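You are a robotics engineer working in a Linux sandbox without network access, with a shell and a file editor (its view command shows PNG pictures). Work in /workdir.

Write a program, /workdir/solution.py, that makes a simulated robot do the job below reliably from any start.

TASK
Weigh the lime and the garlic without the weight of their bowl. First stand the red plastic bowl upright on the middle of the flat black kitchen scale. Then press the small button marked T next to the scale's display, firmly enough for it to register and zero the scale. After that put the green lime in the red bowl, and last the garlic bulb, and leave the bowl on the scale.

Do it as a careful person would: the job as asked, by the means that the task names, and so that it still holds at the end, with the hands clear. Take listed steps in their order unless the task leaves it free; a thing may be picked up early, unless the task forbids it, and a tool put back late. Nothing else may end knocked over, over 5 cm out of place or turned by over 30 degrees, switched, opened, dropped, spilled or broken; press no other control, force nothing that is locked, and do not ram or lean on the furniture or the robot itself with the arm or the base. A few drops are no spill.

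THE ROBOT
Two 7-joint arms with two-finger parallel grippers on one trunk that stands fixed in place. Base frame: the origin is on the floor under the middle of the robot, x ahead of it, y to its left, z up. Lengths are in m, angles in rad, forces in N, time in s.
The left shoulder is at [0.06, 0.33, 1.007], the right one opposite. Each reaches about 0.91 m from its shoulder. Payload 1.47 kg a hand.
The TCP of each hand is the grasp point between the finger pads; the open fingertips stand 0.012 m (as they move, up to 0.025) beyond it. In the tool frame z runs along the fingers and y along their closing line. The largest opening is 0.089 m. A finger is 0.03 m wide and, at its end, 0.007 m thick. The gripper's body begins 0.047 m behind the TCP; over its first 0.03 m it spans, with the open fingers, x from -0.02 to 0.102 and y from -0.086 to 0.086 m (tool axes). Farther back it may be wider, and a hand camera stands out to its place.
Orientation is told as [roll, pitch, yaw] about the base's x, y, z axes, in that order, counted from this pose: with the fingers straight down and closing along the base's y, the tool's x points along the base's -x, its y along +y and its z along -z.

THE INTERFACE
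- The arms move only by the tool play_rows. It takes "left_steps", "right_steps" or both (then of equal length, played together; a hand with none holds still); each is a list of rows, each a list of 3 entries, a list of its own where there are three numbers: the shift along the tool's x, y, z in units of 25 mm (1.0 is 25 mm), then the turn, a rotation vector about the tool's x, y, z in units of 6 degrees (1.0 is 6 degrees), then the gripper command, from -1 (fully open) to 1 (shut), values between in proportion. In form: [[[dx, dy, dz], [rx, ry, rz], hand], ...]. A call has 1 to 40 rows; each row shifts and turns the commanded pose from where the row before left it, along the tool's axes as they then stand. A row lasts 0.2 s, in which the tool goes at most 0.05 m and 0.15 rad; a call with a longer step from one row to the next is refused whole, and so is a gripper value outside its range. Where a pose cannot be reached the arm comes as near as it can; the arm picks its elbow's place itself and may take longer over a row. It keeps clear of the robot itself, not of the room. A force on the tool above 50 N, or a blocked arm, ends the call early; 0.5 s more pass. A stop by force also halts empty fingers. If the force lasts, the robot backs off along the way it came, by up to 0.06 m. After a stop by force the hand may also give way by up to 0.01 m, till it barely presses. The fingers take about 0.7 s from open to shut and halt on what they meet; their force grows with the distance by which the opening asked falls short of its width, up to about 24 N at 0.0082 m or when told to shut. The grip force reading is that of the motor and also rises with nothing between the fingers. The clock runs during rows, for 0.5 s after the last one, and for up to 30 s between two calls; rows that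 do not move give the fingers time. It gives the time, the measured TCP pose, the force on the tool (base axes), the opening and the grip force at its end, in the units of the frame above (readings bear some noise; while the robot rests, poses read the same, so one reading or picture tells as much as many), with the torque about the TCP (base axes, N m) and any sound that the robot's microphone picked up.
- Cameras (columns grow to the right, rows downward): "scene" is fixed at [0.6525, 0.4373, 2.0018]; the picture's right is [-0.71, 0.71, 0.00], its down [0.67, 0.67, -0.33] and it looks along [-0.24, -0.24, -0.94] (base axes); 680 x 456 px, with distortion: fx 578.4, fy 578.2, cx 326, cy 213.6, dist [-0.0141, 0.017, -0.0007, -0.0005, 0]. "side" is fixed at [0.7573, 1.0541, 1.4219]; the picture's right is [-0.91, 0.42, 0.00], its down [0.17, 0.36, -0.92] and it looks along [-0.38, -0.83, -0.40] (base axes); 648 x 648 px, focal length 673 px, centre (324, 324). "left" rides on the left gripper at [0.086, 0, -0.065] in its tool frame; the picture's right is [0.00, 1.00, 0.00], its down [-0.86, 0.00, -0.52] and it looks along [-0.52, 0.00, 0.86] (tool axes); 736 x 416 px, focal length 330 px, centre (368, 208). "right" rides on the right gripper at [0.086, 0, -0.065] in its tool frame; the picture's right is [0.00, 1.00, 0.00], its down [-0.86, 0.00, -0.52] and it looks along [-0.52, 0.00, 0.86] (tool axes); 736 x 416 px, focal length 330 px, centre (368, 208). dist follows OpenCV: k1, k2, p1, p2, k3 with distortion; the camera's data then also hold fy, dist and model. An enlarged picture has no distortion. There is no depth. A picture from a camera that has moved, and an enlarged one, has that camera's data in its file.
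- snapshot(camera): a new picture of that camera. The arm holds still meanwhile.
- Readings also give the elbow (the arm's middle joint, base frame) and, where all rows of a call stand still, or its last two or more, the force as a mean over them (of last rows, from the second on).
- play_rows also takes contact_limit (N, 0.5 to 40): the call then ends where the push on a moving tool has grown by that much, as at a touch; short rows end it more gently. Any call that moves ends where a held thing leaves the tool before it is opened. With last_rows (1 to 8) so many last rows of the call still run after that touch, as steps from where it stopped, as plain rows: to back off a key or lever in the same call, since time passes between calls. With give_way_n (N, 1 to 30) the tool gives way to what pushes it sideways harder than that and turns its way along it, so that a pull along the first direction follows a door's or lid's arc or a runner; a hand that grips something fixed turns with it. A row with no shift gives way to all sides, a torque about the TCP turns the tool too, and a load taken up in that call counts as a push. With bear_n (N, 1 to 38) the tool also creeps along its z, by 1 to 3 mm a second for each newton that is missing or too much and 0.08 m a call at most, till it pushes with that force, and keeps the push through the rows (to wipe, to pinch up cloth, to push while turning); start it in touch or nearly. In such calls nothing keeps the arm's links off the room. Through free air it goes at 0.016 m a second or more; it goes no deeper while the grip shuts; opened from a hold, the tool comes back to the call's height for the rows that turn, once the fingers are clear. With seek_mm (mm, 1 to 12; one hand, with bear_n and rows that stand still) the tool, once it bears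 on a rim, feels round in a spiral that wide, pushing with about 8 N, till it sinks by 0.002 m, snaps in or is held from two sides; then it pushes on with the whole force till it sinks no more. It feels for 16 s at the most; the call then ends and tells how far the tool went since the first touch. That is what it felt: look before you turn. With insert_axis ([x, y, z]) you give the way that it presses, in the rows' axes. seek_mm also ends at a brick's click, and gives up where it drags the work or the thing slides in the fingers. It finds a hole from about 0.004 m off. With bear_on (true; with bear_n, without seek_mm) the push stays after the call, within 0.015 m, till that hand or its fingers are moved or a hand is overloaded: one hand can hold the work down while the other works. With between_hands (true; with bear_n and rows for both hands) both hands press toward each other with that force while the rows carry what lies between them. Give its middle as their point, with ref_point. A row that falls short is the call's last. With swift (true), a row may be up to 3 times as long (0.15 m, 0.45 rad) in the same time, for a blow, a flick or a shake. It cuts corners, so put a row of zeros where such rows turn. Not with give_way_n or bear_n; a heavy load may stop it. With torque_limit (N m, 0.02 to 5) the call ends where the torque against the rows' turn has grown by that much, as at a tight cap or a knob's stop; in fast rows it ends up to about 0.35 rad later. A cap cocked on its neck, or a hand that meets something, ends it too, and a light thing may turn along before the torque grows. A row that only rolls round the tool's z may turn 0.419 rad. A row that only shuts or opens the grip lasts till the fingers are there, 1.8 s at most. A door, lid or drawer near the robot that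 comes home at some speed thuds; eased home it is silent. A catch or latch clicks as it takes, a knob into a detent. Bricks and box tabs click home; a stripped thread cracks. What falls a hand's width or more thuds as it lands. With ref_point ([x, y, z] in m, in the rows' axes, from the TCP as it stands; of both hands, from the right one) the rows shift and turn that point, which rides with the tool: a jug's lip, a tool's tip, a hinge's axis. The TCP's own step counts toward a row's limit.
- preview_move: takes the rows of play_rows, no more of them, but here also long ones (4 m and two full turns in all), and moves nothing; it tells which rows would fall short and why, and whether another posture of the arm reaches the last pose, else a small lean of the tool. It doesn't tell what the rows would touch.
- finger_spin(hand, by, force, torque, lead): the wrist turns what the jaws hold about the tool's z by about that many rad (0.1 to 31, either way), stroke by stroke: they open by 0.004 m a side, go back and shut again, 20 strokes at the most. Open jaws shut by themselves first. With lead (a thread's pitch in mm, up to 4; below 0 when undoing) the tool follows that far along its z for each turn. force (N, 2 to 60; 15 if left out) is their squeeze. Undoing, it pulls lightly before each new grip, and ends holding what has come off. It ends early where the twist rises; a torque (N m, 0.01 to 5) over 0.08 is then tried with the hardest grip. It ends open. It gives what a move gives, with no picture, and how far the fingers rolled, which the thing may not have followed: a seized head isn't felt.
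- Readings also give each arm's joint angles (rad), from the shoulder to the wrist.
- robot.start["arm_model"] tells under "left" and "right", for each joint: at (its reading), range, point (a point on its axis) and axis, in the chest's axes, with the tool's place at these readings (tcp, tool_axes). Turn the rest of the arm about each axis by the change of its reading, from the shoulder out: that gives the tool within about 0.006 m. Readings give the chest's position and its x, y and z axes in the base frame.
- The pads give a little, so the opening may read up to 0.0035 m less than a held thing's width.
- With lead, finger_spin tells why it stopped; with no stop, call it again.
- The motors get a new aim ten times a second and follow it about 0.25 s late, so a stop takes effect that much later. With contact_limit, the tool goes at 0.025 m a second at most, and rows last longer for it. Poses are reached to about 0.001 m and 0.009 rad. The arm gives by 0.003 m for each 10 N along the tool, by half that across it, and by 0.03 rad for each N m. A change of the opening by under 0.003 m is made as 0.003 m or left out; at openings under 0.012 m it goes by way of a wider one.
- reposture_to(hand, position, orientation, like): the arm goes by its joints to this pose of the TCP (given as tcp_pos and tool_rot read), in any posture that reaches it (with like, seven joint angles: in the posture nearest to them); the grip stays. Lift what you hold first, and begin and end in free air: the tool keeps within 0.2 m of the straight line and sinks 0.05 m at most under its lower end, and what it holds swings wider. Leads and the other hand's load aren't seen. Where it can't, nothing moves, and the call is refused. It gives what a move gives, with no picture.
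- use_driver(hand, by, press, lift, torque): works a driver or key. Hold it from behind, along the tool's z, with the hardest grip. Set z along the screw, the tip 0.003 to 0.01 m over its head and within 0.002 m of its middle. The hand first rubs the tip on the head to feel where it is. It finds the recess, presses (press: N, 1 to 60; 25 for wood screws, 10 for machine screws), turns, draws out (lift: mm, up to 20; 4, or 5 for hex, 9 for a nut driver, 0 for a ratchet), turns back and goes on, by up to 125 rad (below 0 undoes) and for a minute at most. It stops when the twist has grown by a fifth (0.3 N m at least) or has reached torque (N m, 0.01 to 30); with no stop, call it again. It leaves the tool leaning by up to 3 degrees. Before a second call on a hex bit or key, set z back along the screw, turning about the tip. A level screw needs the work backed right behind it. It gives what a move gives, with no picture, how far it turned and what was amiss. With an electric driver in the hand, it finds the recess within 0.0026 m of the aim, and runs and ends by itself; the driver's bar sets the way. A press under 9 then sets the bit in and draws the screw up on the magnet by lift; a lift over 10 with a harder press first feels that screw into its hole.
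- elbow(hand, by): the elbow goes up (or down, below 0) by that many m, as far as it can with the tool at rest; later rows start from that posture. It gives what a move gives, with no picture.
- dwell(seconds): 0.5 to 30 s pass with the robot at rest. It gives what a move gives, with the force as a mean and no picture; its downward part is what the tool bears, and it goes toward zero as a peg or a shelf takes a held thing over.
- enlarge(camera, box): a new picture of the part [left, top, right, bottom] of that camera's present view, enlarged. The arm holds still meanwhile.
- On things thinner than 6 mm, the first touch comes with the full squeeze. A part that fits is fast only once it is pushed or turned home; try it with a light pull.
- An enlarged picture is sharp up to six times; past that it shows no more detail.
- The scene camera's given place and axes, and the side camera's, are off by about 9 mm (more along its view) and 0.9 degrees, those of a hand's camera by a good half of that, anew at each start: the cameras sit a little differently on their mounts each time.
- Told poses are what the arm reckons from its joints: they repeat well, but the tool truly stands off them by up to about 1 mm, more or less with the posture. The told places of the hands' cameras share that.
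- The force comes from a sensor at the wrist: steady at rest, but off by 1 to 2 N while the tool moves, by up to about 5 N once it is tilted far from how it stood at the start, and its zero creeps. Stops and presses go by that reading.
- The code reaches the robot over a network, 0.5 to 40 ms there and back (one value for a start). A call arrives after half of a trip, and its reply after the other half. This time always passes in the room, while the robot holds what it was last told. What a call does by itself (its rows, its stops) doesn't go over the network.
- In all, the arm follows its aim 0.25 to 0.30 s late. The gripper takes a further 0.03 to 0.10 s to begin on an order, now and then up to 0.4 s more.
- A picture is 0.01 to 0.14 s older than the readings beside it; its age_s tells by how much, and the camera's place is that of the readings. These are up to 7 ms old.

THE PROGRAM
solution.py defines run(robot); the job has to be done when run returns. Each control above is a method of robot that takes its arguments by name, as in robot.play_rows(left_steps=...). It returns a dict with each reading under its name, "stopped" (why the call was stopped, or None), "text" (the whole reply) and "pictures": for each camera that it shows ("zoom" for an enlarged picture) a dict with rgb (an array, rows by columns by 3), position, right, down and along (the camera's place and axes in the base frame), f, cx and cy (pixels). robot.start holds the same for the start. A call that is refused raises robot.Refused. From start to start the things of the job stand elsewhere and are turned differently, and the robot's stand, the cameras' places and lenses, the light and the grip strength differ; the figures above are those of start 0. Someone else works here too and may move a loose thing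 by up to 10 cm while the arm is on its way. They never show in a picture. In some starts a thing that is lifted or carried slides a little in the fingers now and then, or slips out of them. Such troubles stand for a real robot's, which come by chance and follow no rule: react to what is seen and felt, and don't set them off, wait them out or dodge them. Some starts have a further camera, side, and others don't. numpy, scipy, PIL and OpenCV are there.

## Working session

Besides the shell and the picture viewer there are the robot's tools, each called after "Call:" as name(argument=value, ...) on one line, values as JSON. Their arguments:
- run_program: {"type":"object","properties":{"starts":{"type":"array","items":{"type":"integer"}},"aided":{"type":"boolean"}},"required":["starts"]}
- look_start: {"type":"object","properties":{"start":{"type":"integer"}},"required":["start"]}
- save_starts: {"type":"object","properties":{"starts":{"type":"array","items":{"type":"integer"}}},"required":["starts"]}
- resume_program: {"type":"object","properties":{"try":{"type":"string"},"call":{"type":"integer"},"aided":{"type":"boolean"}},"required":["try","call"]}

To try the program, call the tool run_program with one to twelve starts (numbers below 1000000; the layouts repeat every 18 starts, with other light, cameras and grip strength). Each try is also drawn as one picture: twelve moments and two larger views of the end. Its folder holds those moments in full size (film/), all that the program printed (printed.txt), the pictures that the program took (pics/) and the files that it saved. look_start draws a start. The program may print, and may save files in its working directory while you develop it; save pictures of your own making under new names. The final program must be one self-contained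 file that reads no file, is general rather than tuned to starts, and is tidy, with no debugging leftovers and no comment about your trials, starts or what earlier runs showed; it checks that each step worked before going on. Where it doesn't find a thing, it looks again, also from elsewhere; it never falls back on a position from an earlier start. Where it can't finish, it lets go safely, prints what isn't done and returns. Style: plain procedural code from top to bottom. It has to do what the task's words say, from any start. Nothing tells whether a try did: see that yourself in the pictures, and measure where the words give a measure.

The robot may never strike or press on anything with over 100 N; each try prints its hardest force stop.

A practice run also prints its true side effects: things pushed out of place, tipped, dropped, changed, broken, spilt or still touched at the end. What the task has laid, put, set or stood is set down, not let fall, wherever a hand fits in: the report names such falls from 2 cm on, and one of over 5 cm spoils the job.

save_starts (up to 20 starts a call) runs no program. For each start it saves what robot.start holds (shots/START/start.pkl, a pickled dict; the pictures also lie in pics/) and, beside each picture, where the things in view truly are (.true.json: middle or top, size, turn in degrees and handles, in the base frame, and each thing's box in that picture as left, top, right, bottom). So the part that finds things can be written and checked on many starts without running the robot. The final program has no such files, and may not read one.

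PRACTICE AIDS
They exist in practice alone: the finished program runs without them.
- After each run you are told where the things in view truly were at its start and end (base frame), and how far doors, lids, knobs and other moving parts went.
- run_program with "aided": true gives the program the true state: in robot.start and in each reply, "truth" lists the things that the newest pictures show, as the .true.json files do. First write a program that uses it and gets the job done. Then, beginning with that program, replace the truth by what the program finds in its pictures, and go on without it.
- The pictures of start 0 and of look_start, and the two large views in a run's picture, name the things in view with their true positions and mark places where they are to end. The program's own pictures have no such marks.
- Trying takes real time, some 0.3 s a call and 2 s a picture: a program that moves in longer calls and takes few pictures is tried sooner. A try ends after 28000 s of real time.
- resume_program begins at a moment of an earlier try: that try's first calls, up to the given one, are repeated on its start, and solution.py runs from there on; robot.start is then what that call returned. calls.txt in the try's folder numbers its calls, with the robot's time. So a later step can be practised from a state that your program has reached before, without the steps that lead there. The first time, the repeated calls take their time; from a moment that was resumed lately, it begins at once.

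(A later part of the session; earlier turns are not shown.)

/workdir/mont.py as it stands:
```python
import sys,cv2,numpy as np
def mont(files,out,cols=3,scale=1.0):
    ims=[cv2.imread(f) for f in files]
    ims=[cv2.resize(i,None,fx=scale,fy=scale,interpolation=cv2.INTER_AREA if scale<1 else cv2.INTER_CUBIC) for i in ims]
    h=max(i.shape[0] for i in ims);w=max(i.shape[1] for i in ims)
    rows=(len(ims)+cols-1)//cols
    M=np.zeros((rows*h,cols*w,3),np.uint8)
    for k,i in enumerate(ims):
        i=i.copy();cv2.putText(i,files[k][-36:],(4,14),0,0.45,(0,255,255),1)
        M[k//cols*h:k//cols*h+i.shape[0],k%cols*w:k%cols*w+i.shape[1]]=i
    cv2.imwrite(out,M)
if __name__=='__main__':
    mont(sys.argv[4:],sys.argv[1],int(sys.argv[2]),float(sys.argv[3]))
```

View /workdir/m1.png

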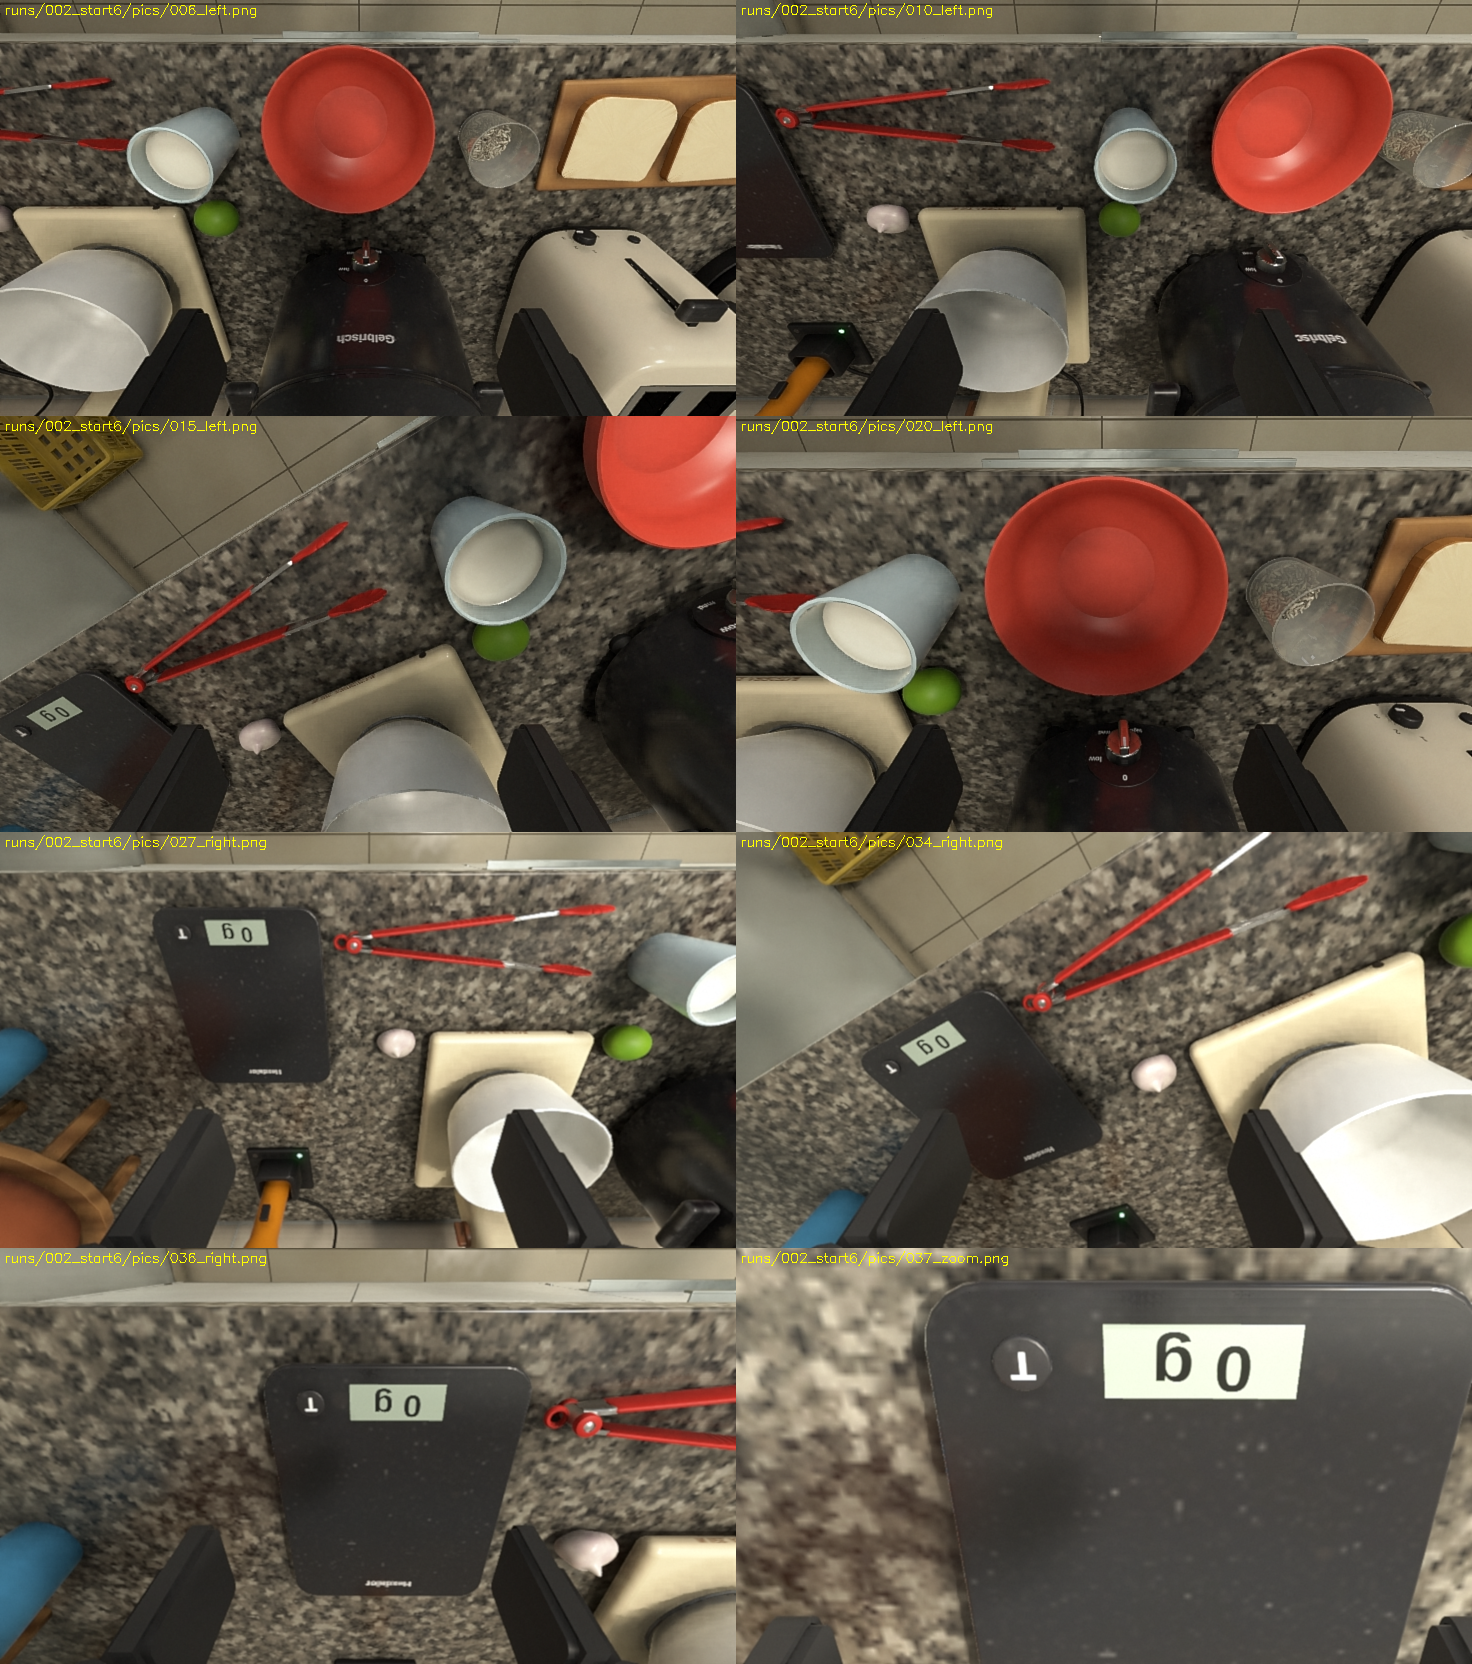

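View /workdir/m2.png

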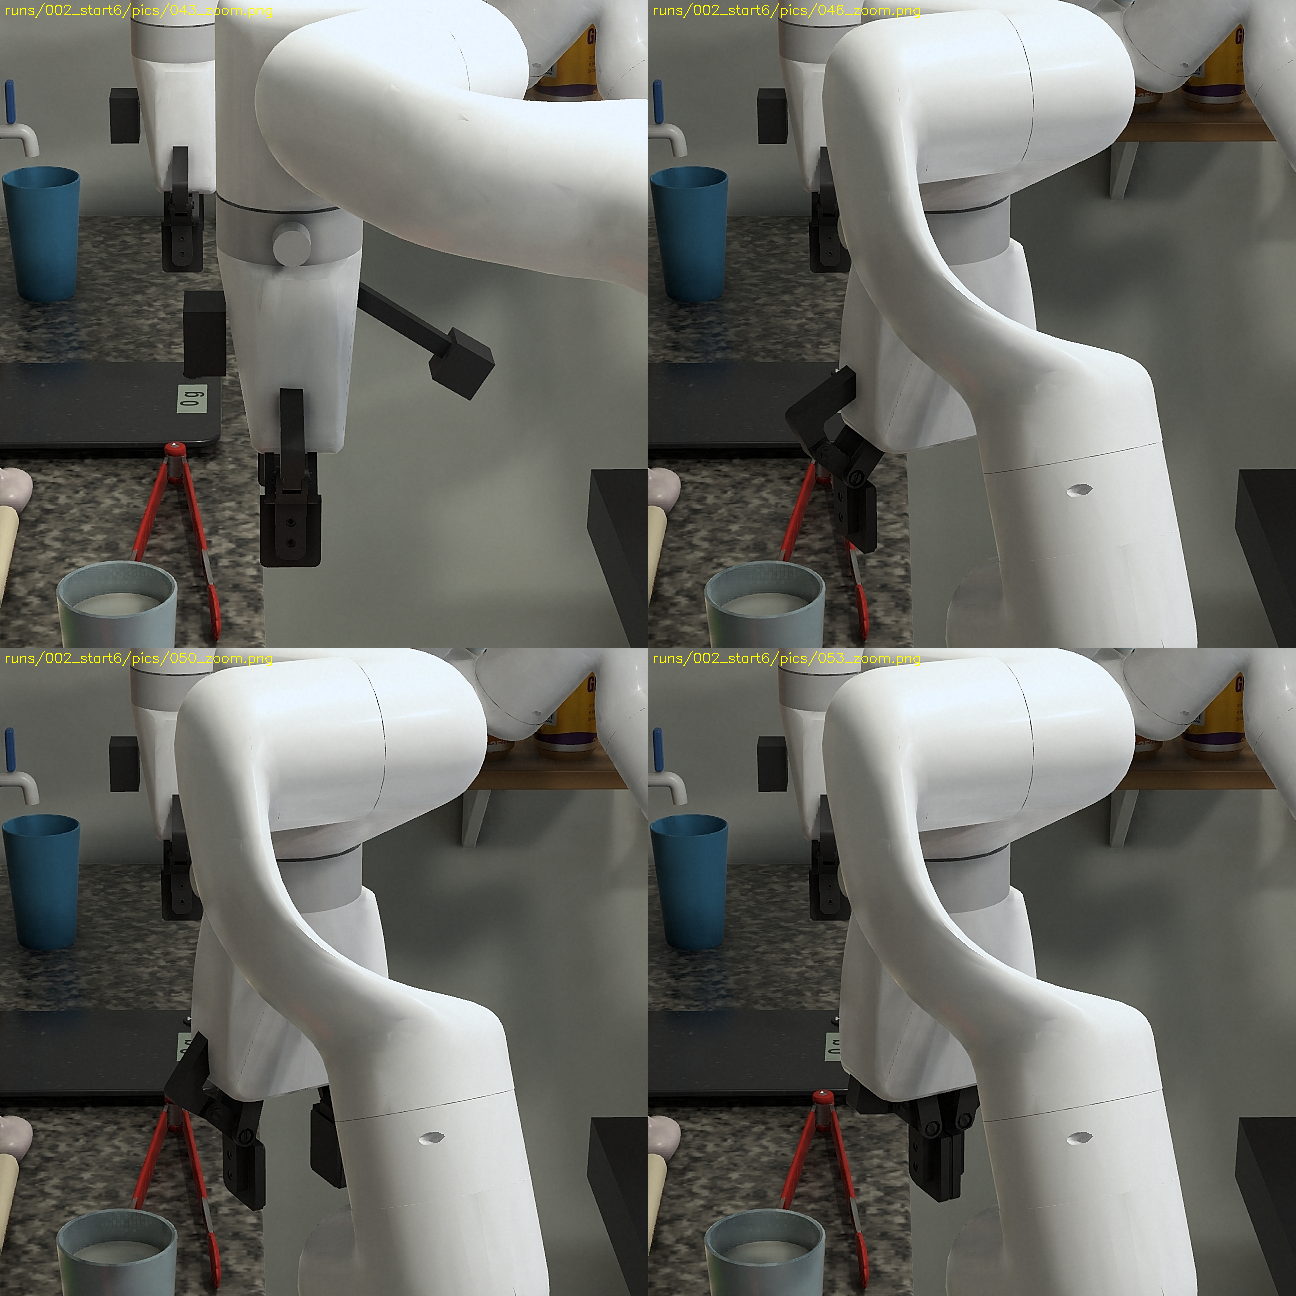

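```bash
cd /workdir; cat > t1.py <<'E'
import pickle,numpy as np,cv2,json
from scipy.spatial.transform import Rotation as Rot
from scipy.optimize import least_squares
np.set_printoptions(precision=3,suppress=True,linewidth=160)
DOWN=np.diag([-1.,1,-1]);UP=np.array([0,0,1.])
unit=lambda v:v/np.linalg.norm(v,axis=-1,keepdims=True)
m=pickle.load(open('shots/6/start.pkl','rb'))['arm_model']['left']
P=np.array(m['point']);A=np.array(m['axis']);z=np.array(m['tool_axes'])[2]
print(np.linalg.norm(P[3]-P[1]),np.linalg.norm(P[5]-P[3]),(m['tcp']-P[5])@z,np.linalg.norm(np.cross(m['tcp']-P[5],z)),np.arccos(abs(unit(P[5]-P[3])@A[4])))
def arm(hand,p,R):
    sh=np.array([0.06,0.33 if hand=='left' else -0.33,1.007]);z=R[:,2]
    top=p-0.247*z;f=unit(top-sh)
    for i in range(4):
        u=unit(f-(f@z)*z);W=top-0.076*u;d=np.linalg.norm(W-sh);e=(W-sh)/d;n=unit(UP-e[2]*e)
        a=np.arccos(np.clip((d*d+.3512**2-.2977**2)/(2*d*.3512),-1,1))-0.2225
        f=e*np.cos(a)-n*np.sin(a)
    return d,np.arctan2(np.cross(u,R[:,0])@z,u@R[:,0])
for tag,c,r in pickle.load(open('runs/002_start6/log.pkl','rb')):
    if tag in'lr':
        R=Rot.from_euler('xyz',r[c+'_tool_rot']).as_matrix()@DOWN
        print(c,np.array(r[c+'_joint angles']),np.array(arm(c,np.array(r[c+'_tcp_pos']),R)))
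# bowl profile
hs=np.array([0,0.005,0.012,0.02,0.03,0.04,0.05,0.061])
for s in [2,7,10,11,12]:
    d=pickle.load(open(f'shots/{s}/start.pkl','rb'));c=d['pictures']['side'];im=c['rgb'].astype(float)
    b=[t for t in json.load(open(f'shots/{s}/pics/000_side.true.json'))['things'] if t['name']=='plastic bowl'][0]
    mk=((im[...,0]>1.9*im[...,1])&(im[...,0]>35)).astype(np.uint8)
    def pr(X):
        D=X-c['position'];zz=D@c['along'];return np.stack([c['cx']+c['f']*D@c['right']/zz,c['cy']+c['f']*D@c['down']/zz],-1)
    u=pr(np.array(b['centre']));n,l=cv2.connectedComponents(cv2.morphologyEx(mk,cv2.MORPH_OPEN,np.ones((5,5))));pts=np.argwhere(l==l[int(u[1]),int(u[0])])[:,::-1]
    an=np.linspace(0,6.28,60,endpoint=False);D=np.stack([np.cos(an),np.sin(an)]);sup=(pts@D).max(0);ok=pts[(pts@D).argmax(0)][:,0]>1
    def res(x):
        X=np.concatenate([np.c_[b['centre'][0]+x[0]+r*np.cos(an),b['centre'][1]+r*np.sin(an),0*an+0.9+h+x[1]] for r,h in zip(x[2:],hs)])
        sl=np.diff(x[2:])/np.diff(hs)
        return np.r_[((pr(X)@D).max(0)-sup)[ok],np.diff(sl)*1.0]
    r=least_squares(res,np.r_[0,0,0.04,0.048,0.057,0.064,0.07,0.074,0.077,0.08],x_scale=0.01);print(s,r.x*1000,r.cost)
E
python3 t1.py
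```

```text
0.2976304755901183 0.3511716674220744 0.24686218 0.0759990839737072 0.22269726967005865
left [ 1.709 -0.616 -1.363  1.203 -0.667  1.988 -3.058] [ 0.592 -2.774]
left [ 2.098 -0.627 -1.491  1.072 -0.705  2.014 -2.864] [ 0.608 -3.002]
left [ 2.257 -0.593 -1.503  1.105 -0.658  1.988 -2.679] [0.604 3.083]
left [ 2.583 -0.6   -1.618  1.004 -0.674  2.005 -2.51 ] [0.615 2.883]
left [ 3.056 -0.714 -1.698  0.702 -0.866  2.115 -2.377] [0.639 2.701]
left [ 2.525 -0.81  -1.401  1.299 -0.841  1.885 -2.775] [ 0.576 -2.992]
left [ 2.147 -0.684 -1.389  1.459 -0.689  1.772 -1.993] [0.553 2.477]
left [ 1.904 -0.881 -1.257  1.522 -0.864  1.841 -2.646] [ 0.538 -3.035]
right [ 2.358 -0.829 -1.199  1.061 -0.984  2.169 -2.531] [ 0.605 -3.079]
right [ 2.623 -0.784 -1.321  0.972 -0.955  2.145 -2.395] [ 0.615 -2.881]
right [ 3.058 -0.749 -1.609  0.682 -0.944  2.147 -2.361] [ 0.639 -2.699]
right [ 3.058 -0.749 -1.609  0.684 -0.944  2.147 -2.361] [ 0.639 -2.699]
right [ 3.056 -0.735 -1.674  0.738 -0.869  2.089 -2.396] [ 0.636 -2.73 ]
right [ 2.906 -0.75  -1.674  1.08  -0.787  1.854 -1.723] [ 0.606 -2.124]
right [ 2.11  -0.899 -1.309  1.665 -0.873  1.716 -2.365] [ 0.511 -2.981]
2 [-8.032 -1.153 41.578 47.501 55.35  63.113 69.231 73.682 77.384 80.502] 49.27977153918977
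7 [ 9.784  6.618 34.254 44.831 58.21  67.317 72.378 75.888 79.103 80.726] 3.418632423356742
10 [  0.385 -12.335  38.849  44.987  53.574  63.165  69.88   73.514  76.714  80.288] 5.788314855407415
11 [ 5.071 -4.744 41.232 46.855 54.734 63.719 70.237 74.281 77.486 80.637] 4.134387179390553
12 [  8.425 -12.359  44.279  51.077  58.856  67.307  72.39   75.435  77.923  80.793] 16.344866313510373
```

```bash
mkdir -p /workdir/src; cd /workdir; cat > src/a_motion.py <<'E'
import cv2
import numpy as np
from scipy import ndimage
from scipy.optimize import least_squares
from scipy.spatial.transform import Rotation

UP = np.array([0.0, 0.0, 1.0])
FINGERS_DOWN = np.diag([-1.0, 1.0, -1.0])
FULL_OPENING = 0.089
UPPER_ARM, FOREARM, FOREARM_BEND = 0.2976, 0.3512, 0.2227
WRIST_BACK, WRIST_SIDE = 0.247, 0.076

def unit(v):
    v = np.asarray(v, float)
    return v / np.maximum(np.linalg.norm(v, axis=-1, keepdims=True), 1e-9)

def dot(a, b):
    return np.sum(a * b, axis=-1, keepdims=True)

def turn(vector):
    return Rotation.from_rotvec(vector).as_matrix()

def heading(angle):
    return np.array([np.cos(angle), np.sin(angle), 0.0])

def leaning(toward, tilt, yaw):
    return turn(np.cross(heading(toward), UP) * tilt) @ turn(UP * yaw) @ FINGERS_DOWN

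def shoulder(job, hand):
    start = job["robot"].start
    return np.array(start["chest position"]) + job["model"][hand]["point"][0]

def bearing(job, hand, point):
    return np.arctan2(*(np.asarray(point) - shoulder(job, hand))[1::-1])

def posture(job, hand, pos, rot):
    along, across = rot[..., 2], rot[..., 0]
    top = pos - WRIST_BACK * along - shoulder(job, hand)
    forearm = unit(top)
    for _ in range(4):
        side = unit(forearm - dot(forearm, along) * along)
        wrist = top - WRIST_SIDE * side
        stretch = np.linalg.norm(wrist, axis=-1, keepdims=True)
        out = wrist / stretch
        cosine = (stretch ** 2 + FOREARM ** 2 - UPPER_ARM ** 2) / (2 * stretch * FOREARM)
        dip = np.arccos(np.clip(cosine, -1, 1)) - FOREARM_BEND
        forearm = out * np.cos(dip) - unit(UP - out[..., 2:] * out) * np.sin(dip)
    twist = np.arctan2(dot(np.cross(side, across), along), dot(side, across))
    return stretch[..., 0], twist[..., 0]

def note(job, reply):
    job["now"].update(reply)
    return reply

def tool_pose(job, hand):
    rot = Rotation.from_euler("xyz", job["now"][hand + "_tool_rot"]).as_matrix() @ FINGERS_DOWN
    return np.array(job["now"][hand + "_tcp_pos"]), rot

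def rows_through(job, hand, poses, step):
    grip = float(np.clip(1 - 2 * job["opening"][hand] / FULL_OPENING, -1, 1))
    pos, rot = tool_pose(job, hand)
    rows = []
    for next_pos, next_rot in poses:
        shift = next_pos - pos
        spin = Rotation.from_matrix(rot.T @ next_rot).as_rotvec()
        count = int(max(np.linalg.norm(shift) / step, np.linalg.norm(spin) / min(0.14, 5 * step))) + 1
        for i in range(count):
            axes = rot @ turn(spin * i / count)
            rows.append([(axes.T @ shift / count / 0.025).tolist(), (np.degrees(spin) / count / 6).tolist(), grip])
        pos, rot = next_pos, next_rot
    return rows

def move(job, hand, poses, step=0.04, **options):
    rows = rows_through(job, hand, poses, step)
    for i in range(0, len(rows), 40):
        reply = note(job, job["robot"].play_rows(**{hand + "_steps": rows[i:i + 40]}, **options))
        if reply["stopped"]:
            break
    p,R=tool_pose(job,hand)
    print(hand, np.round(poses[-1][0],3),'err',np.round(p-poses[-1][0],4),round(np.linalg.norm(Rotation.from_matrix(R@poses[-1][1].T).as_rotvec()),3),reply['stopped'],reply[hand+'_joint angles'],np.round(posture(job,hand,p,R),2),'F',reply[hand+'_contact_force'],reply[hand+'_torque'],reply[hand+'_opening'],reply['t'])
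    return reply["stopped"]

def set_opening(job, hand, opening):
    job["opening"][hand] = opening
    row = [[0, 0, 0], [0, 0, 0], float(np.clip(1 - 2 * opening / FULL_OPENING, -1, 1))]
    r= note(job, job["robot"].play_rows(**{hand + "_steps": [row] * 3}))
    print('  open',opening,r[hand+'_opening'],r[hand+'_grip_force'],r[hand+'_mean force'],r[hand+'_torque'],r['stopped'])
    return r[hand + "_opening"]
E
cat > src/z_aided.py <<'E'
import pickle
def run(robot):
    job={'robot':robot,'now':dict(robot.start),'model':robot.start['arm_model'],'opening':{'left':0.089,'right':0.089}}
    T={t['name']:t for t in robot.start['truth']}
    pan=np.array(T['kitchen scale pan']['top']);o=pan-[0.648,-0.18,0.918]
    log=[]
    def snap(c,tag):
        r=robot.snapshot(camera=c); log.append((tag,c,{**job['now'],**r})); return r
    def at(hand,p,tilt,rel):
        p=np.array(p,float);b=bearing(job,hand,p);return p,leaning(b,np.radians(tilt),b+np.radians(rel))
    def swing(hand,p,tilt,rel):
        p0,R0=tool_pose(job,hand);tw=posture(job,hand,p0,R0)[1];r0=180-np.degrees(tw)
        t0=np.degrees(np.arccos(-R0[2,2]))
        move(job,hand,[at(hand,p0+(np.array(p)-p0)*s,t0+(tilt-t0)*s,r0+(rel-r0)*s) for s in (.25,.5,.75,1)])
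    home={'left':[0.42,0.45,1.18],'right':[0.42,-0.42,1.18]}
    swing('left',home['left'],10,180);swing('right',home['right'],10,180)
    snap('scene','s')
    bowl=np.array(T['plastic bowl']['centre'])
    for dy,x,z,tilt,rel in [(0.1,0.55,1.17,30,180),(0,0.58,1.15,45,150),(-0.12,0.58,1.17,30,205),(0,0.52,1.12,18,110)]:
        swing('left',[x+o[0],bowl[1]+dy,z],tilt,rel);snap('left','b')
    b=bearing(job,'left',bowl);g=bowl-0.079*heading(b);g[2]=0.961
    p,R=at('left',g,18,90)
    set_opening(job,'left',0.04)
    move(job,'left',[(p-0.06*R[:,2],R)]);snap('left','x')
    move(job,'left',[(p,R)],contact_limit=5);snap('left','x')
    set_opening(job,'left',0)
    move(job,'left',[(p+UP*0.115,R)],0.02);snap('left','x');snap('side','x')
    b2=bearing(job,'left',pan);g=pan-0.086*heading(b2)+UP*0.057
    p2,R2=at('left',g,26,90)
    mid=at('left',[0.54+o[0],0.12+o[1],0.961+0.115],18,90)
    move(job,'left',[mid,(p2+UP*0.03-0.01*heading(b2),R2),(p2+UP*0.012,R2)],0.025);snap('left','x');snap('side','x')
    for i in range(8): move(job,'left',[(p2+UP*(0.01-0.002*i),R2)],contact_limit=4)
    set_opening(job,'left',0.03)
    move(job,'left',[(p2-0.06*R2[:,2],R2),mid]);swing('left',home['left'],10,180)
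    but=np.array(T['kitchen scale tare button']['handles'][0])
    swing('right',pan+[-0.08,0,0.2],30,180);snap('right','t');set_opening(job,'right',0)
    swing('right',but+UP*0.10,0,90);snap('right','t')
    p,R=at('right',but+UP*0.032,0,90)
    move(job,'right',[(p,R)]);snap('right','t')
    for i in range(12):
        move(job,'right',[(p-UP*(0.005+0.001*i),R)])
        if i%2: snap('right','t')
        if job['now']['right_contact_force'][2]>15: break
    print(job['now']['text'])
    move(job,'right',[(p+UP*0.12,R)]);snap('right','t')
    for name in ['lime','garlic bulb']:
        c=np.array(T[name]['centre'])
        for dy,x,z,tilt,rel in [(-0.2,0.58,1.15,35,150),(-0.1,0.59,1.15,45,130),(0,0.59,1.13,40,160),(0.08,0.56,1.12,50,140),(0,0.48,1.12,45,140),(-0.1,0.48,1.12,45,170)]:
            swing('right',[x+o[0],c[1]+dy,z],tilt,rel);snap('right',name[0])
        swing('right',[0.5+o[0],c[1]-0.05,1.08],15,315)
        set_opening(job,'right',0.07)
        R=leaning(0.5,np.radians(13),0);p=c-0.01*R[:,2]
        move(job,'right',[(p-0.06*R[:,2],R)]);snap('right','x')
        move(job,'right',[(p,R)],contact_limit=5);snap('right','x')
        set_opening(job,'right',0)
        move(job,'right',[(p-0.06*R[:,2],R),(p+[-0.04,-0.04,0.11],R)],0.02);snap('right','x')
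        p2=pan+[0,0.025 if name=='lime' else -0.025,0.042];R2=leaning(0,0,-np.pi/2)
        move(job,'right',[(p2+UP*0.09,R2)],0.025);snap('right','x')
        move(job,'right',[(p2-0.01*UP,R2)],contact_limit=3);snap('right','x')
        set_opening(job,'right',0.062)
        move(job,'right',[(p2+UP*0.12,R2)]);snap('right','x')
        swing('right',pan+[-0.08,0,0.2],30,180);snap('right','t')
    swing('right',home['right'],10,180)
    cam=robot.start['pictures']['side']
    for g in [0.089,0.05,0]:
        p=o+[0.5,0.42,1.2]
        d=p+[0,0,0.13]-cam['position'];zz=d@cam['along']
        swing('left',p,0,np.degrees(np.arctan2(d[1],d[0])+np.pi-bearing(job,'left',p)));set_opening(job,'left',g)
        u=cam['cx']+cam['f']*d@cam['right']/zz;v=cam['cy']+cam['f']*d@cam['down']/zz;h=cam['f']*0.18/zz
        r=robot.enlarge(camera='side',box=[int(max(0,u-h)),int(max(0,v-h)),int(min(648,u+h)),int(min(648,v+h))]); log.append(('z','side',{**job['now'],**r}))
    pickle.dump(log,open('log.pkl','wb'))
E
cat src/a_motion.py src/z_aided.py > solution.py
```

```text
(no output)
```

Call:
run_program(starts=[11], aided=true)

```text
start 11: the program ran to its end; ended at 159 s after 129 calls; force stops 0; side effects: none; picture: runs/003_start11/film.png
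truly, at the start (base frame, m): plastic bowl middle [0.559, 0.378, 0.93], turned 79.0 degrees; kitchen scale pan top [0.648, -0.23, 0.918], turned -90.0 degrees; kitchen scale tare button middle [0.544, -0.285, 0.919], slid to -0.0 (shut 0.0, open 0.002); lime middle [0.628, 0.102, 0.921], turned 85.0 degrees; garlic bulb middle [0.608, -0.019, 0.918], turned 155.0 degrees; cream jug middle [0.58, 0.23, 0.945], turned 90.0 degrees; tongs middle [0.54, 0.016, 0.915], turned 90.0 degrees; mixer beater middle [0.74, 0.08, 1.17], turned to -0.0 degrees (shut 0.0, open 360.0); kitchen scale middle [0.63, -0.23, 0.909], turned -90.0 degrees
truly, at the end (base frame, m): plastic bowl middle [0.647, -0.224, 0.948], turned 32.0 degrees; kitchen scale pan top [0.648, -0.23, 0.918], turned -90.0 degrees; kitchen scale tare button middle [0.544, -0.285, 0.919], slid to -0.0 (shut 0.0, open 0.002); lime middle [0.654, -0.195, 0.946], turned 5.0 degrees; garlic bulb middle [0.646, -0.247, 0.943], turned 65.0 degrees; empty drink can middle [0.34, -0.7, 1.101], turned -180.0 degrees; cream jug middle [0.58, 0.23, 0.945], turned 90.0 degrees; rice measuring cup middle [0.58, 0.53, 0.933], turned 90.0 degrees; rice cooker heat dial middle [0.713, 0.4, 0.952], turned to 210.0 degrees (shut 210.0, open 0.0); clay filter tap middle [0.715, -0.54, 1.088], turned to 0.0 degrees (shut 0.0, open 60.0); empty drink can middle [0.255, -0.7, 1.101], turned -140.0 degrees; rice cooker lid middle [0.843, 0.4, 1.115], turned -90.0 degrees; plastic beaker middle [0.69, -0.54, 0.958], turned 90.0 degrees; mixer beater middle [0.74, 0.08, 1.17], turned to -0.0 degrees (shut 0.0, open 360.0); empty drink can middle [0.17, -0.7, 1.101], turned -100.0 degrees; kitchen scale middle [0.63, -0.23, 0.909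], turned -90.0 degrees
truly, parts that move: kitchen scale tare button slides from 0 (shut) to 2 (open) mm: -0 at the start, -0 to 2 on the way, -0 at the end; mixer beater turns from 0 (shut) to 360 (open) degrees: -0 at the start, -0 to -0 on the way, -0 at the end; rice cooker heat dial turns from 210 (shut) to 0 (open) degrees: 210 at the start, 210 to 210 on the way, 210 at the end; toaster browning dial turns from 0 (shut) to 250 (open) degrees: 100 at the start, 100 to 100 on the way, 100 at the end; clay filter tap turns from 0 (shut) to 60 (open) degrees: 0 at the start, 0 to 0 on the way, 0 at the end; toaster lever slides from 0 (shut) to 76 (open) mm: -0 at the start, -0 to -0 on the way, -0 at the end; counter top drawer slides from 0 (shut) to 360 (open) mm: 0 at the start, 0 to 0 on the way, 0 at the end; torch switch turns from -10 (shut) to 10 (open) degrees: -10 at the start, -10 to -10 on the way, -10 at the end

right [ 0.594 -0.027  0.986] err [ 0.0002 -0.0006 -0.001 ] 0.004 None [1.218, 0.433, -0.85, 1.644, 0.4, 1.002, -2.871] [ 0.53 -2.62] F [0.0, -0.6, -0.4] [0.09, 0.01, 0.01] 0.07 126.9
right [ 0.606 -0.02   0.928] err [0.0003 0.0004 0.0004] 0.005 None [1.147, 0.527, -0.766, 1.67, 0.471, 0.89, -2.911] [ 0.52 -2.62] F [0.1, 0.3, -0.2] [-0.04, 0.01, -0.01] 0.07 129.8
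  open 0 0.0452 25.2 [0.1, -0.1, 0.35] [-0.01, 0.06, 0.0] None
right [ 0.566 -0.06   1.038] err [ 0.0005  0.0002 -0.001 ] 0.004 None [1.333, 0.236, -0.939, 1.723, 0.232, 1.061, -2.803] [ 0.51 -2.65] F [-0.3, 0.2, -0.8] [-0.01, -0.03, -0.01] 0.0452 133.2
right [ 0.648 -0.255  1.05 ] err [-0.0004 -0.0002 -0.0004] 0.004 None [0.803, 0.639, -1.08, 1.225, 0.559, 1.578, -1.751] [ 0.59 -1.45] F [-0.3, -0.5, -0.2] [0.06, -0.03, 0.0] 0.0452 136.5
right [ 0.648 -0.255  0.95 ] err [0.0003 0.0006 0.0091] 0.008 stopped in row 3 (right hand): the force on the tool changed by as much as was asked; the commanded pose now lies on the row's line, as far along as the tool got [0.88, 0.691, -1.079, 1.456, 0.613, 1.367, -1.798] [ 0.56 -1.44] F [-0.1, 0.0, -0.1] [-0.01, -0.01, 0.0] 0.0452 141.1
  open 0.062 0.0619 0.1 [-0.23, -0.26, 0.2] [0.04, -0.03, 0.0] None
right [ 0.648 -0.255  1.08 ] err [-0.0013 -0.0002  0.    ] 0.006 None [0.74, 0.632, -1.044, 1.11, 0.534, 1.662, -1.724] [ 0.61 -1.45] F [-0.1, 0.1, -0.1] [-0.01, -0.01, -0.01] 0.0619 143.6
right [ 0.568 -0.23   1.118] err [ 0.0004 -0.0006  0.0002] 0.007 None [1.958, 0.661, -2.103, 2.018, 0.833, 1.056, -0.559] [0.44 0.  ] F [0.1, -0.3, -0.2] [0.02, 0.0, 0.01] 0.0619 146.6
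right [ 0.42 -0.42  1.18] err [ 0.0001  0.0004 -0.0001] 0.005 None [1.805, 0.66, -2.484, 1.876, 0.469, 1.635, -0.443] [ 0.48 -0.  ] F [-0.3, -0.1, -0.3] [0.0, -0.05, 0.0] 0.0619 148.9
left [0.5  0.37 1.2 ] err [0.     0.0009 0.0011] 0.002 None [0.311, -0.021, -0.396, 1.381, -0.007, 1.778, -0.852] [0.57 0.86] F [0.5, 0.7, 0.7] [-0.09, 0.06, 0.0] 0.0299 151.2
  open 0.089 0.0887 0.1 [0.11, 0.76, 0.04] [-0.14, 0.01, 0.0] None
left [0.5  0.37 1.2 ] err [0.0001 0.0005 0.    ] 0.001 None [0.311, -0.021, -0.394, 1.386, -0.007, 1.777, -0.85] [0.57 0.86] F [0.1, 0.8, 0.4] [-0.1, 0.01, 0.0] 0.0887 154.8
  open 0.05 0.0496 0.1 [0.16, 0.72, 0.22] [-0.1, 0.01, 0.0] None
left [0.5  0.37 1.2 ] err [-0.0003  0.0003 -0.0002] 0.001 None [0.309, -0.023, -0.393, 1.386, -0.007, 1.777, -0.85] [0.57 0.86] F [0.2, 0.6, 0.4] [-0.09, 0.02, 0.0] 0.0496 157.7
  open 0 0.0 19.2 [0.13, 0.74, 0.39] [-0.11, -0.01, -0.01] None
```

```bash
cd /workdir; grep -E '^(left \[|right \[|  open)' runs/003_start11/printed.txt | sed -E 's/err \[[^]]*\]//; s/stopped in row.*tool got/STOP/' | head -62 | cut -c1-190; ls runs/003_start11/pics/*.png | xargs -n1 basename | tr '\n' ' '
```

```text
left [0.42 0.45 1.18]  0.003 None [0.117, -0.447, -0.307, 1.878, -0.155, 1.517, 0.145] [ 0.48 -0.  ] F [0.1, -0.1, 0.1] [0.01, 0.02, 0.01] 0.0887 6.0
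right [ 0.42 -0.42  1.18]  0.001 None [0.14, -0.466, -0.264, 1.902, -0.141, 1.518, 0.133] [0.48 0.  ] F [-1.0, 0.4, 0.4] [-0.06, -0.12, 0.0] 0.0887 11.8
left [0.55  0.478 1.17 ]  0.005 None [0.127, -0.284, -0.356, 1.936, -0.15, 0.955, 0.103] [0.47 0.  ] F [0.2, 0.0, 0.1] [-0.01, 0.04, 0.0] 0.0887 13.3
left [0.58  0.378 1.15 ]  0.001 None [0.304, -0.393, -0.354, 2.234, -0.295, 0.503, -0.311] [0.4  0.52] F [-0.5, -0.6, 0.4] [0.06, -0.01, 0.04] 0.0887 15.6
left [0.58  0.258 1.17 ]  0.002 None [0.295, -0.222, -0.138, 1.894, -0.049, 0.944, 0.469] [ 0.48 -0.44] F [-0.1, 0.2, 0.4] [0.0, 0.01, -0.01] 0.0887 17.7
left [0.52  0.378 1.12 ]  0.004 None [0.382, -0.335, -0.403, 2.016, -0.173, 1.122, -1.087] [0.45 1.22] F [0.0, -0.2, 0.2] [0.02, 0.01, 0.01] 0.0887 20.6
  open 0.04 0.0394 0.0 [0.04, -0.03, 0.12] [0.01, 0.01, 0.01] None
left [0.462 0.369 1.018]  0.002 None [0.417, -0.545, -0.447, 2.447, -0.326, 0.899, -1.316] [0.34 1.57] F [0.0, 0.0, 0.2] [0.01, 0.03, 0.01] 0.0394 23.3
left [0.48  0.37  0.961]  0.003 None [0.431, -0.41, -0.508, 2.513, -0.319, 0.696, -1.33] [0.32 1.57] F [0.0, 0.1, 0.3] [-0.02, 0.01, -0.01] 0.0394 26.2
  open 0 0.0061 24.3 [0.26, 0.04, 0.82] [-0.04, -0.09, 0.0] None
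left [0.48  0.37  1.076]  0.003 None [0.442, -0.489, -0.436, 2.243, -0.272, 1.047, -1.353] [0.39 1.57] F [-0.2, 0.1, -0.8] [-0.01, 0.04, 0.0] 0.0061 29.5
left [ 0.586 -0.171  0.987]  0.003 None [0.855, 0.571, -0.126, 1.37, 0.099, 0.754, -1.625] [0.57 1.57] F [-0.1, 0.2, -0.9] [0.01, 0.01, -0.01] 0.0061 35.0
left [ 0.586 -0.171  0.985]  0.003 None [0.852, 0.576, -0.126, 1.367, 0.101, 0.754, -1.628] [0.57 1.57] F [-0.5, -0.1, -0.6] [0.06, -0.02, 0.03] 0.0061 35.8
left [ 0.586 -0.171  0.983]  0.005 None [0.86, 0.572, -0.129, 1.379, 0.093, 0.742, -1.621] [0.57 1.57] F [-0.3, -0.3, -0.6] [0.09, 0.02, 0.03] 0.0061 36.5
left [ 0.586 -0.171  0.981]  0.007 None [0.848, 0.572, -0.12, 1.381, 0.106, 0.737, -1.632] [0.57 1.57] F [-0.2, 0.3, -0.8] [0.0, 0.01, -0.02] 0.0061 37.2
left [ 0.586 -0.171  0.979]  0.006 None [0.855, 0.574, -0.126, 1.391, 0.098, 0.724, -1.627] [0.57 1.57] F [-0.4, 0.5, -0.7] [-0.02, -0.03, -0.01] 0.0061 37.9
left [ 0.586 -0.171  0.977]  0.009 None [0.855, 0.581, -0.127, 1.379, 0.093, 0.737, -1.623] [0.57 1.57] F [-0.3, -0.2, -0.6] [0.06, -0.01, 0.03] 0.0061 38.6
left [ 0.586 -0.171  0.975]  0.01 None [0.848, 0.581, -0.12, 1.388, 0.106, 0.724, -1.627] [0.57 1.57] F [-0.3, 0.3, -0.5] [0.01, 0.0, 0.0] 0.0061 39.5
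left [ 0.586 -0.171  0.973]  0.005 None [0.859, 0.581, -0.126, 1.389, 0.094, 0.723, -1.618] [0.57 1.56] F [-0.8, 0.0, 1.6] [-0.1, -0.08, -0.03] 0.0061 40.2
left [ 0.586 -0.171  0.971]  0.011 STOP [0.85, 0.571, -0.119, 1.412, 0.098, 0.698, -1.634] [0.57 1.58] F [-0.2, 0.3, 1.0] [-0.02, -0.1, 0.03] 0.0061 41.3
  open 0.03 0.0299 0.0 [-0.39, 0.24, 0.26] [-0.03, -0.05, 0.0] None
left [0.54  0.07  1.076]  0.008 None [0.71, -0.012, -0.213, 1.841, -0.003, 1.002, -1.574] [0.49 1.58] F [-0.3, 0.5, 0.0] [-0.07, -0.04, -0.01] 0.0299 45.7
left [0.42 0.45 1.18]  0.008 None [0.131, -0.447, -0.318, 1.878, -0.159, 1.522, 0.152] [ 0.48 -0.  ] F [0.0, 0.2, 0.1] [-0.03, 0.0, -0.01] 0.0299 50.2
right [ 0.568 -0.23   1.118]  0.003 None [0.33, -0.257, -0.12, 2.073, -0.052, 0.801, 0.038] [0.44 0.  ] F [0.0, 0.4, -0.1] [-0.05, -0.01, -0.04] 0.0887 53.1
  open 0 0.0 19.1 [-0.1, 0.34, -0.12] [-0.01, -0.06, -0.01] None
right [ 0.544 -0.285  1.021]  0.008 None [0.164, 0.023, -0.075, 1.859, 0.005, 1.255, 1.566] [0.49 1.57] F [-0.2, 0.1, 0.2] [-0.02, -0.03, -0.01] 0.0 59.3
right [ 0.544 -0.285  0.953]  0.004 None [0.164, 0.068, -0.072, 2.002, 0.007, 1.073, 1.564] [0.45 1.57] F [-0.1, -0.3, 0.4] [0.04, -0.02, -0.01] 0.0 60.3
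right [ 0.544 -0.285  0.948]  0.002 None [0.162, 0.073, -0.073, 2.011, 0.007, 1.058, 1.562] [0.45 1.57] F [-0.5, -0.1, 0.2] [0.0, -0.06, -0.01] 0.0 61.0
right [ 0.544 -0.285  0.947]  0.004 None [0.162, 0.075, -0.073, 2.012, 0.007, 1.056, 1.562] [0.45 1.57] F [0.0, 0.0, 0.1] [-0.01, 0.01, 0.01] 0.0 61.7
right [ 0.544 -0.285  0.946]  0.008 None [0.164, 0.075, -0.072, 2.014, 0.007, 1.052, 1.573] [0.45 1.58] F [-0.1, -0.1, 0.4] [0.01, 0.0, 0.0] 0.0 62.5
right [ 0.544 -0.285  0.945]  0.008 None [0.166, 0.077, -0.072, 2.018, -0.002, 1.047, 1.571] [0.45 1.57] F [-0.3, -0.4, 0.1] [0.07, -0.03, 0.0] 0.0 63.2
right [ 0.544 -0.285  0.944]  0.004 None [0.162, 0.077, -0.072, 2.016, 0.009, 1.049, 1.56] [0.45 1.57] F [-0.2, -0.1, 0.0] [0.01, -0.03, 0.0] 0.0 63.9
right [ 0.544 -0.285  0.943]  0.007 None [0.162, 0.079, -0.073, 2.014, 0.007, 1.052, 1.573] [0.45 1.58] F [0.6, -0.1, 2.4] [0.04, -0.05, -0.02] 0.0 64.8
right [ 0.544 -0.285  0.942]  0.002 None [0.162, 0.079, -0.072, 2.019, 0.007, 1.045, 1.566] [0.45 1.57] F [-0.8, -1.1, 4.3] [-0.04, -0.07, -0.02] 0.0 65.5
right [ 0.544 -0.285  0.941]  0.003 None [0.162, 0.079, -0.072, 2.023, 0.005, 1.038, 1.567] [0.45 1.57] F [-1.7, -1.4, 6.4] [-0.02, -0.01, 0.0] 0.0 66.2
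right [ 0.544 -0.285  0.94 ]  0.005 None [0.162, 0.077, -0.072, 2.025, 0.005, 1.037, 1.567] [0.45 1.57] F [-3.4, -1.7, 9.4] [-0.01, 0.02, -0.01] 0.0 67.0
right [ 0.544 -0.285  0.939]  0.005 None [0.162, 0.079, -0.073, 2.023, 0.01, 1.038, 1.562] [0.45 1.57] F [-3.0, -3.0, 13.4] [-0.05, 0.0, 0.04] 0.0 67.7
right [ 0.544 -0.285  0.938]  0.006 None [0.161, 0.079, -0.073, 2.025, 0.012, 1.035, 1.562] [0.45 1.57] F [-6.4, -3.4, 19.8] [-0.04, 0.09, 0.03] 0.0 68.4
right [ 0.544 -0.285  1.073]  0.01 None [0.164, 0.028, -0.065, 1.738, -0.003, 1.382, 1.573] [0.51 1.57] F [-0.3, -0.1, 0.2] [0.02, -0.04, 0.01] 0.0 69.7
right [ 0.58  -0.098  1.15 ]  0.003 None [0.353, -0.127, 0.063, 1.908, 0.017, 0.75, 0.513] [0.47 0.52] F [-0.1, 0.2, -0.7] [0.0, -0.05, -0.02] 0.0 72.8
right [0.59  0.002 1.15 ]  0.008 None [0.398, -0.014, 0.159, 1.887, 0.007, 0.492, 0.866] [0.48 0.87] F [-0.2, -0.2, 0.1] [0.01, -0.01, 0.01] 0.0 74.1
right [0.59  0.102 1.13 ]  0.007 None [0.466, 0.229, 0.248, 1.602, -0.11, 0.62, 0.421] [0.54 0.36] F [-0.2, 0.5, -0.1] [-0.06, -0.04, -0.05] 0.0 76.4
right [0.56  0.182 1.12 ]  0.007 None [0.597, 0.286, 0.22, 1.665, -0.145, 0.33, 0.799] [0.52 0.7 ] F [0.2, 0.2, -0.1] [-0.02, 0.01, -0.01] 0.0 77.7
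right [0.48  0.102 1.12 ]  0.011 None [0.534, -0.089, 0.26, 2.066, 0.063, 0.368, 0.646] [0.44 0.69] F [0.6, 0.1, 0.0] [-0.02, 0.05, 0.03] 0.0 79.2
right [0.48  0.002 1.12 ]  0.002 None [0.602, -0.305, 0.063, 2.274, 0.052, 0.387, 0.133] [0.39 0.17] F [0.1, 0.6, -0.3] [-0.05, -0.02, -0.05] 0.0 80.7
right [0.5   0.052 1.08 ]  0.003 None [0.761, 0.148, -0.051, 1.616, 0.009, 1.119, -2.36] [ 0.53 -2.35] F [-0.5, 0.0, 0.4] [-0.02, -0.05, -0.01] 0.0 85.4
  open 0.07 0.07 0.0 [-0.43, 0.05, 0.04] [-0.01, -0.07, -0.01] None
right [0.614 0.094 0.989]  0.004 None [0.721, 0.649, -0.091, 1.127, 0.024, 1.145, -2.496] [ 0.61 -2.48] F [0.1, -0.1, -0.1] [0.02, 0.02, 0.0] 0.07 89.2
right [0.626 0.101 0.931]  0.004 None [0.709, 0.719, -0.077, 1.192, 0.017, 1.004, -2.494] [ 0.6  -2.48] F [-0.3, -0.2, 0.4] [0.01, -0.03, 0.01] 0.07 93.0
  open 0 0.0462 24.1 [-0.2, -0.28, 0.51] [0.01, -0.03, 0.01] None
right [0.586 0.061 1.041]  0.003 None [0.693, 0.454, -0.059, 1.293, -0.003, 1.175, -2.499] [ 0.59 -2.5 ] F [-0.2, 0.1, -1.3] [-0.02, -0.03, 0.0] 0.0462 96.7
right [ 0.648 -0.205  1.05 ]  0.004 None [0.473, 0.48, -0.387, 1.19, 0.175, 1.499, -1.454] [ 0.6  -1.36] F [0.2, -0.6, -0.7] [0.06, 0.02, 0.0] 0.0462 99.9
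right [ 0.648 -0.205  0.95 ]  0.01 STOP [0.525, 0.482, -0.41, 1.468, 0.195, 1.223, -1.475] [ 0.56 -1.36] F [-0.4, -0.2, 0.9] [-0.03, -0.03, 0.0] 0.0462 104.7
  open 0.062 0.0619 0.1 [-0.26, -0.15, 0.35] [0.02, -0.02, 0.0] None
right [ 0.648 -0.205  1.08 ]  0.004 None [0.45, 0.51, -0.386, 1.059, 0.19, 1.604, -1.454] [ 0.61 -1.36] F [-0.1, -0.2, -0.1] [0.02, -0.03, 0.0] 0.0619 107.6
right [ 0.568 -0.23   1.118]  0.003 None [0.646, -0.276, -0.401, 2.07, -0.171, 0.808, 0.117] [ 0.44 -0.  ] F [0.1, 0.8, 0.1] [-0.09, 0.03, -0.04] 0.0619 110.6
right [ 0.58  -0.219  1.15 ]  0.005 None [0.565, -0.272, -0.314, 2.037, -0.14, 0.75, 0.618] [0.44 0.52] F [-0.2, 0.0, -0.5] [0.0, -0.06, -0.02] 0.0619 112.0
right [ 0.59  -0.119  1.15 ]  0.003 None [0.579, -0.204, -0.188, 2.091, -0.087, 0.468, 0.939] [0.43 0.88] F [-0.1, 0.7, -0.6] [-0.05, -0.06, -0.07] 0.0619 113.3
right [ 0.59  -0.019  1.13 ]  0.003 None [0.7, -0.017, -0.166, 1.895, -0.007, 0.567, 0.354] [0.48 0.35] F [-0.2, 0.8, 0.5] [-0.1, 0.02, -0.07] 0.0619 115.4
right [0.56  0.061 1.12 ]  0.004 None [0.75, 0.007, -0.087, 2.014, 0.016, 0.246, 0.684] [0.45 0.69] F [0.1, 0.3, -0.1] [-0.04, 0.0, -0.03] 0.0619 116.8
right [ 0.48  -0.019  1.12 ]  0.002 None [0.766, -0.356, -0.122, 2.32, -0.108, 0.389, 0.777] [0.37 0.7 ] F [-0.1, 0.7, -0.1] [-0.08, -0.01, -0.08] 0.0619 118.1
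right [ 0.48  -0.119  1.12 ]  0.009 None [0.714, -0.557, -0.229, 2.45, -0.286, 0.464, 0.379] [0.34 0.17] F [-0.3, 0.2, -0.7] [-0.01, -0.1, -0.05] 0.0619 119.5
000_left.png 000_right.png 000_scene.png 000_side.png 005_scene.png 007_left.png 009_left.png 012_left.png 014_left.png 018_left.png 020_left.png 024_left.png 025_side.png 028_left.png 029_side.png 045_right.png 049_right.png 051_right.png 054_right.png 057_right.png 061_right.png 064_right.png 067_right.png 070_right.png 073_right.png 075_right.png 077_right.png 079_right.png 082_right.png 084_right.png 089_right.png 092_right.png 095_right.png 098_right.png 100_right.png 104_right.png 106_right.png 109_right.png 111_right.png 113_right.png 115_right.png 118_right.png 120_right.png 125_right.png 127_right.png 131_right.png 133_right.png 136_right.png 139_right.png 141_right.png 146_zoom.png 149_zoom.png 153_zoom.png 
```

```bash
cd /workdir; P=runs/003_start11/pics; python3 mont.py m1.png 3 0.85 $P/007_left.png $P/018_left.png $P/024_left.png $P/028_left.png $P/045_right.png $P/049_right.png $P/057_right.png $P/061_right.png $P/067_right.png $P/073_right.png $P/075_right.png $P/079_right.png $P/089_right.png $P/092_right.png $P/098_right.png $P/106_right.png $P/125_right.png $P/141_right.png;  python3 mont.py m2.png 3 0.8 $P/146_zoom.png $P/149_zoom.png $P/153_zoom.png
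```

```text
(no output)
```

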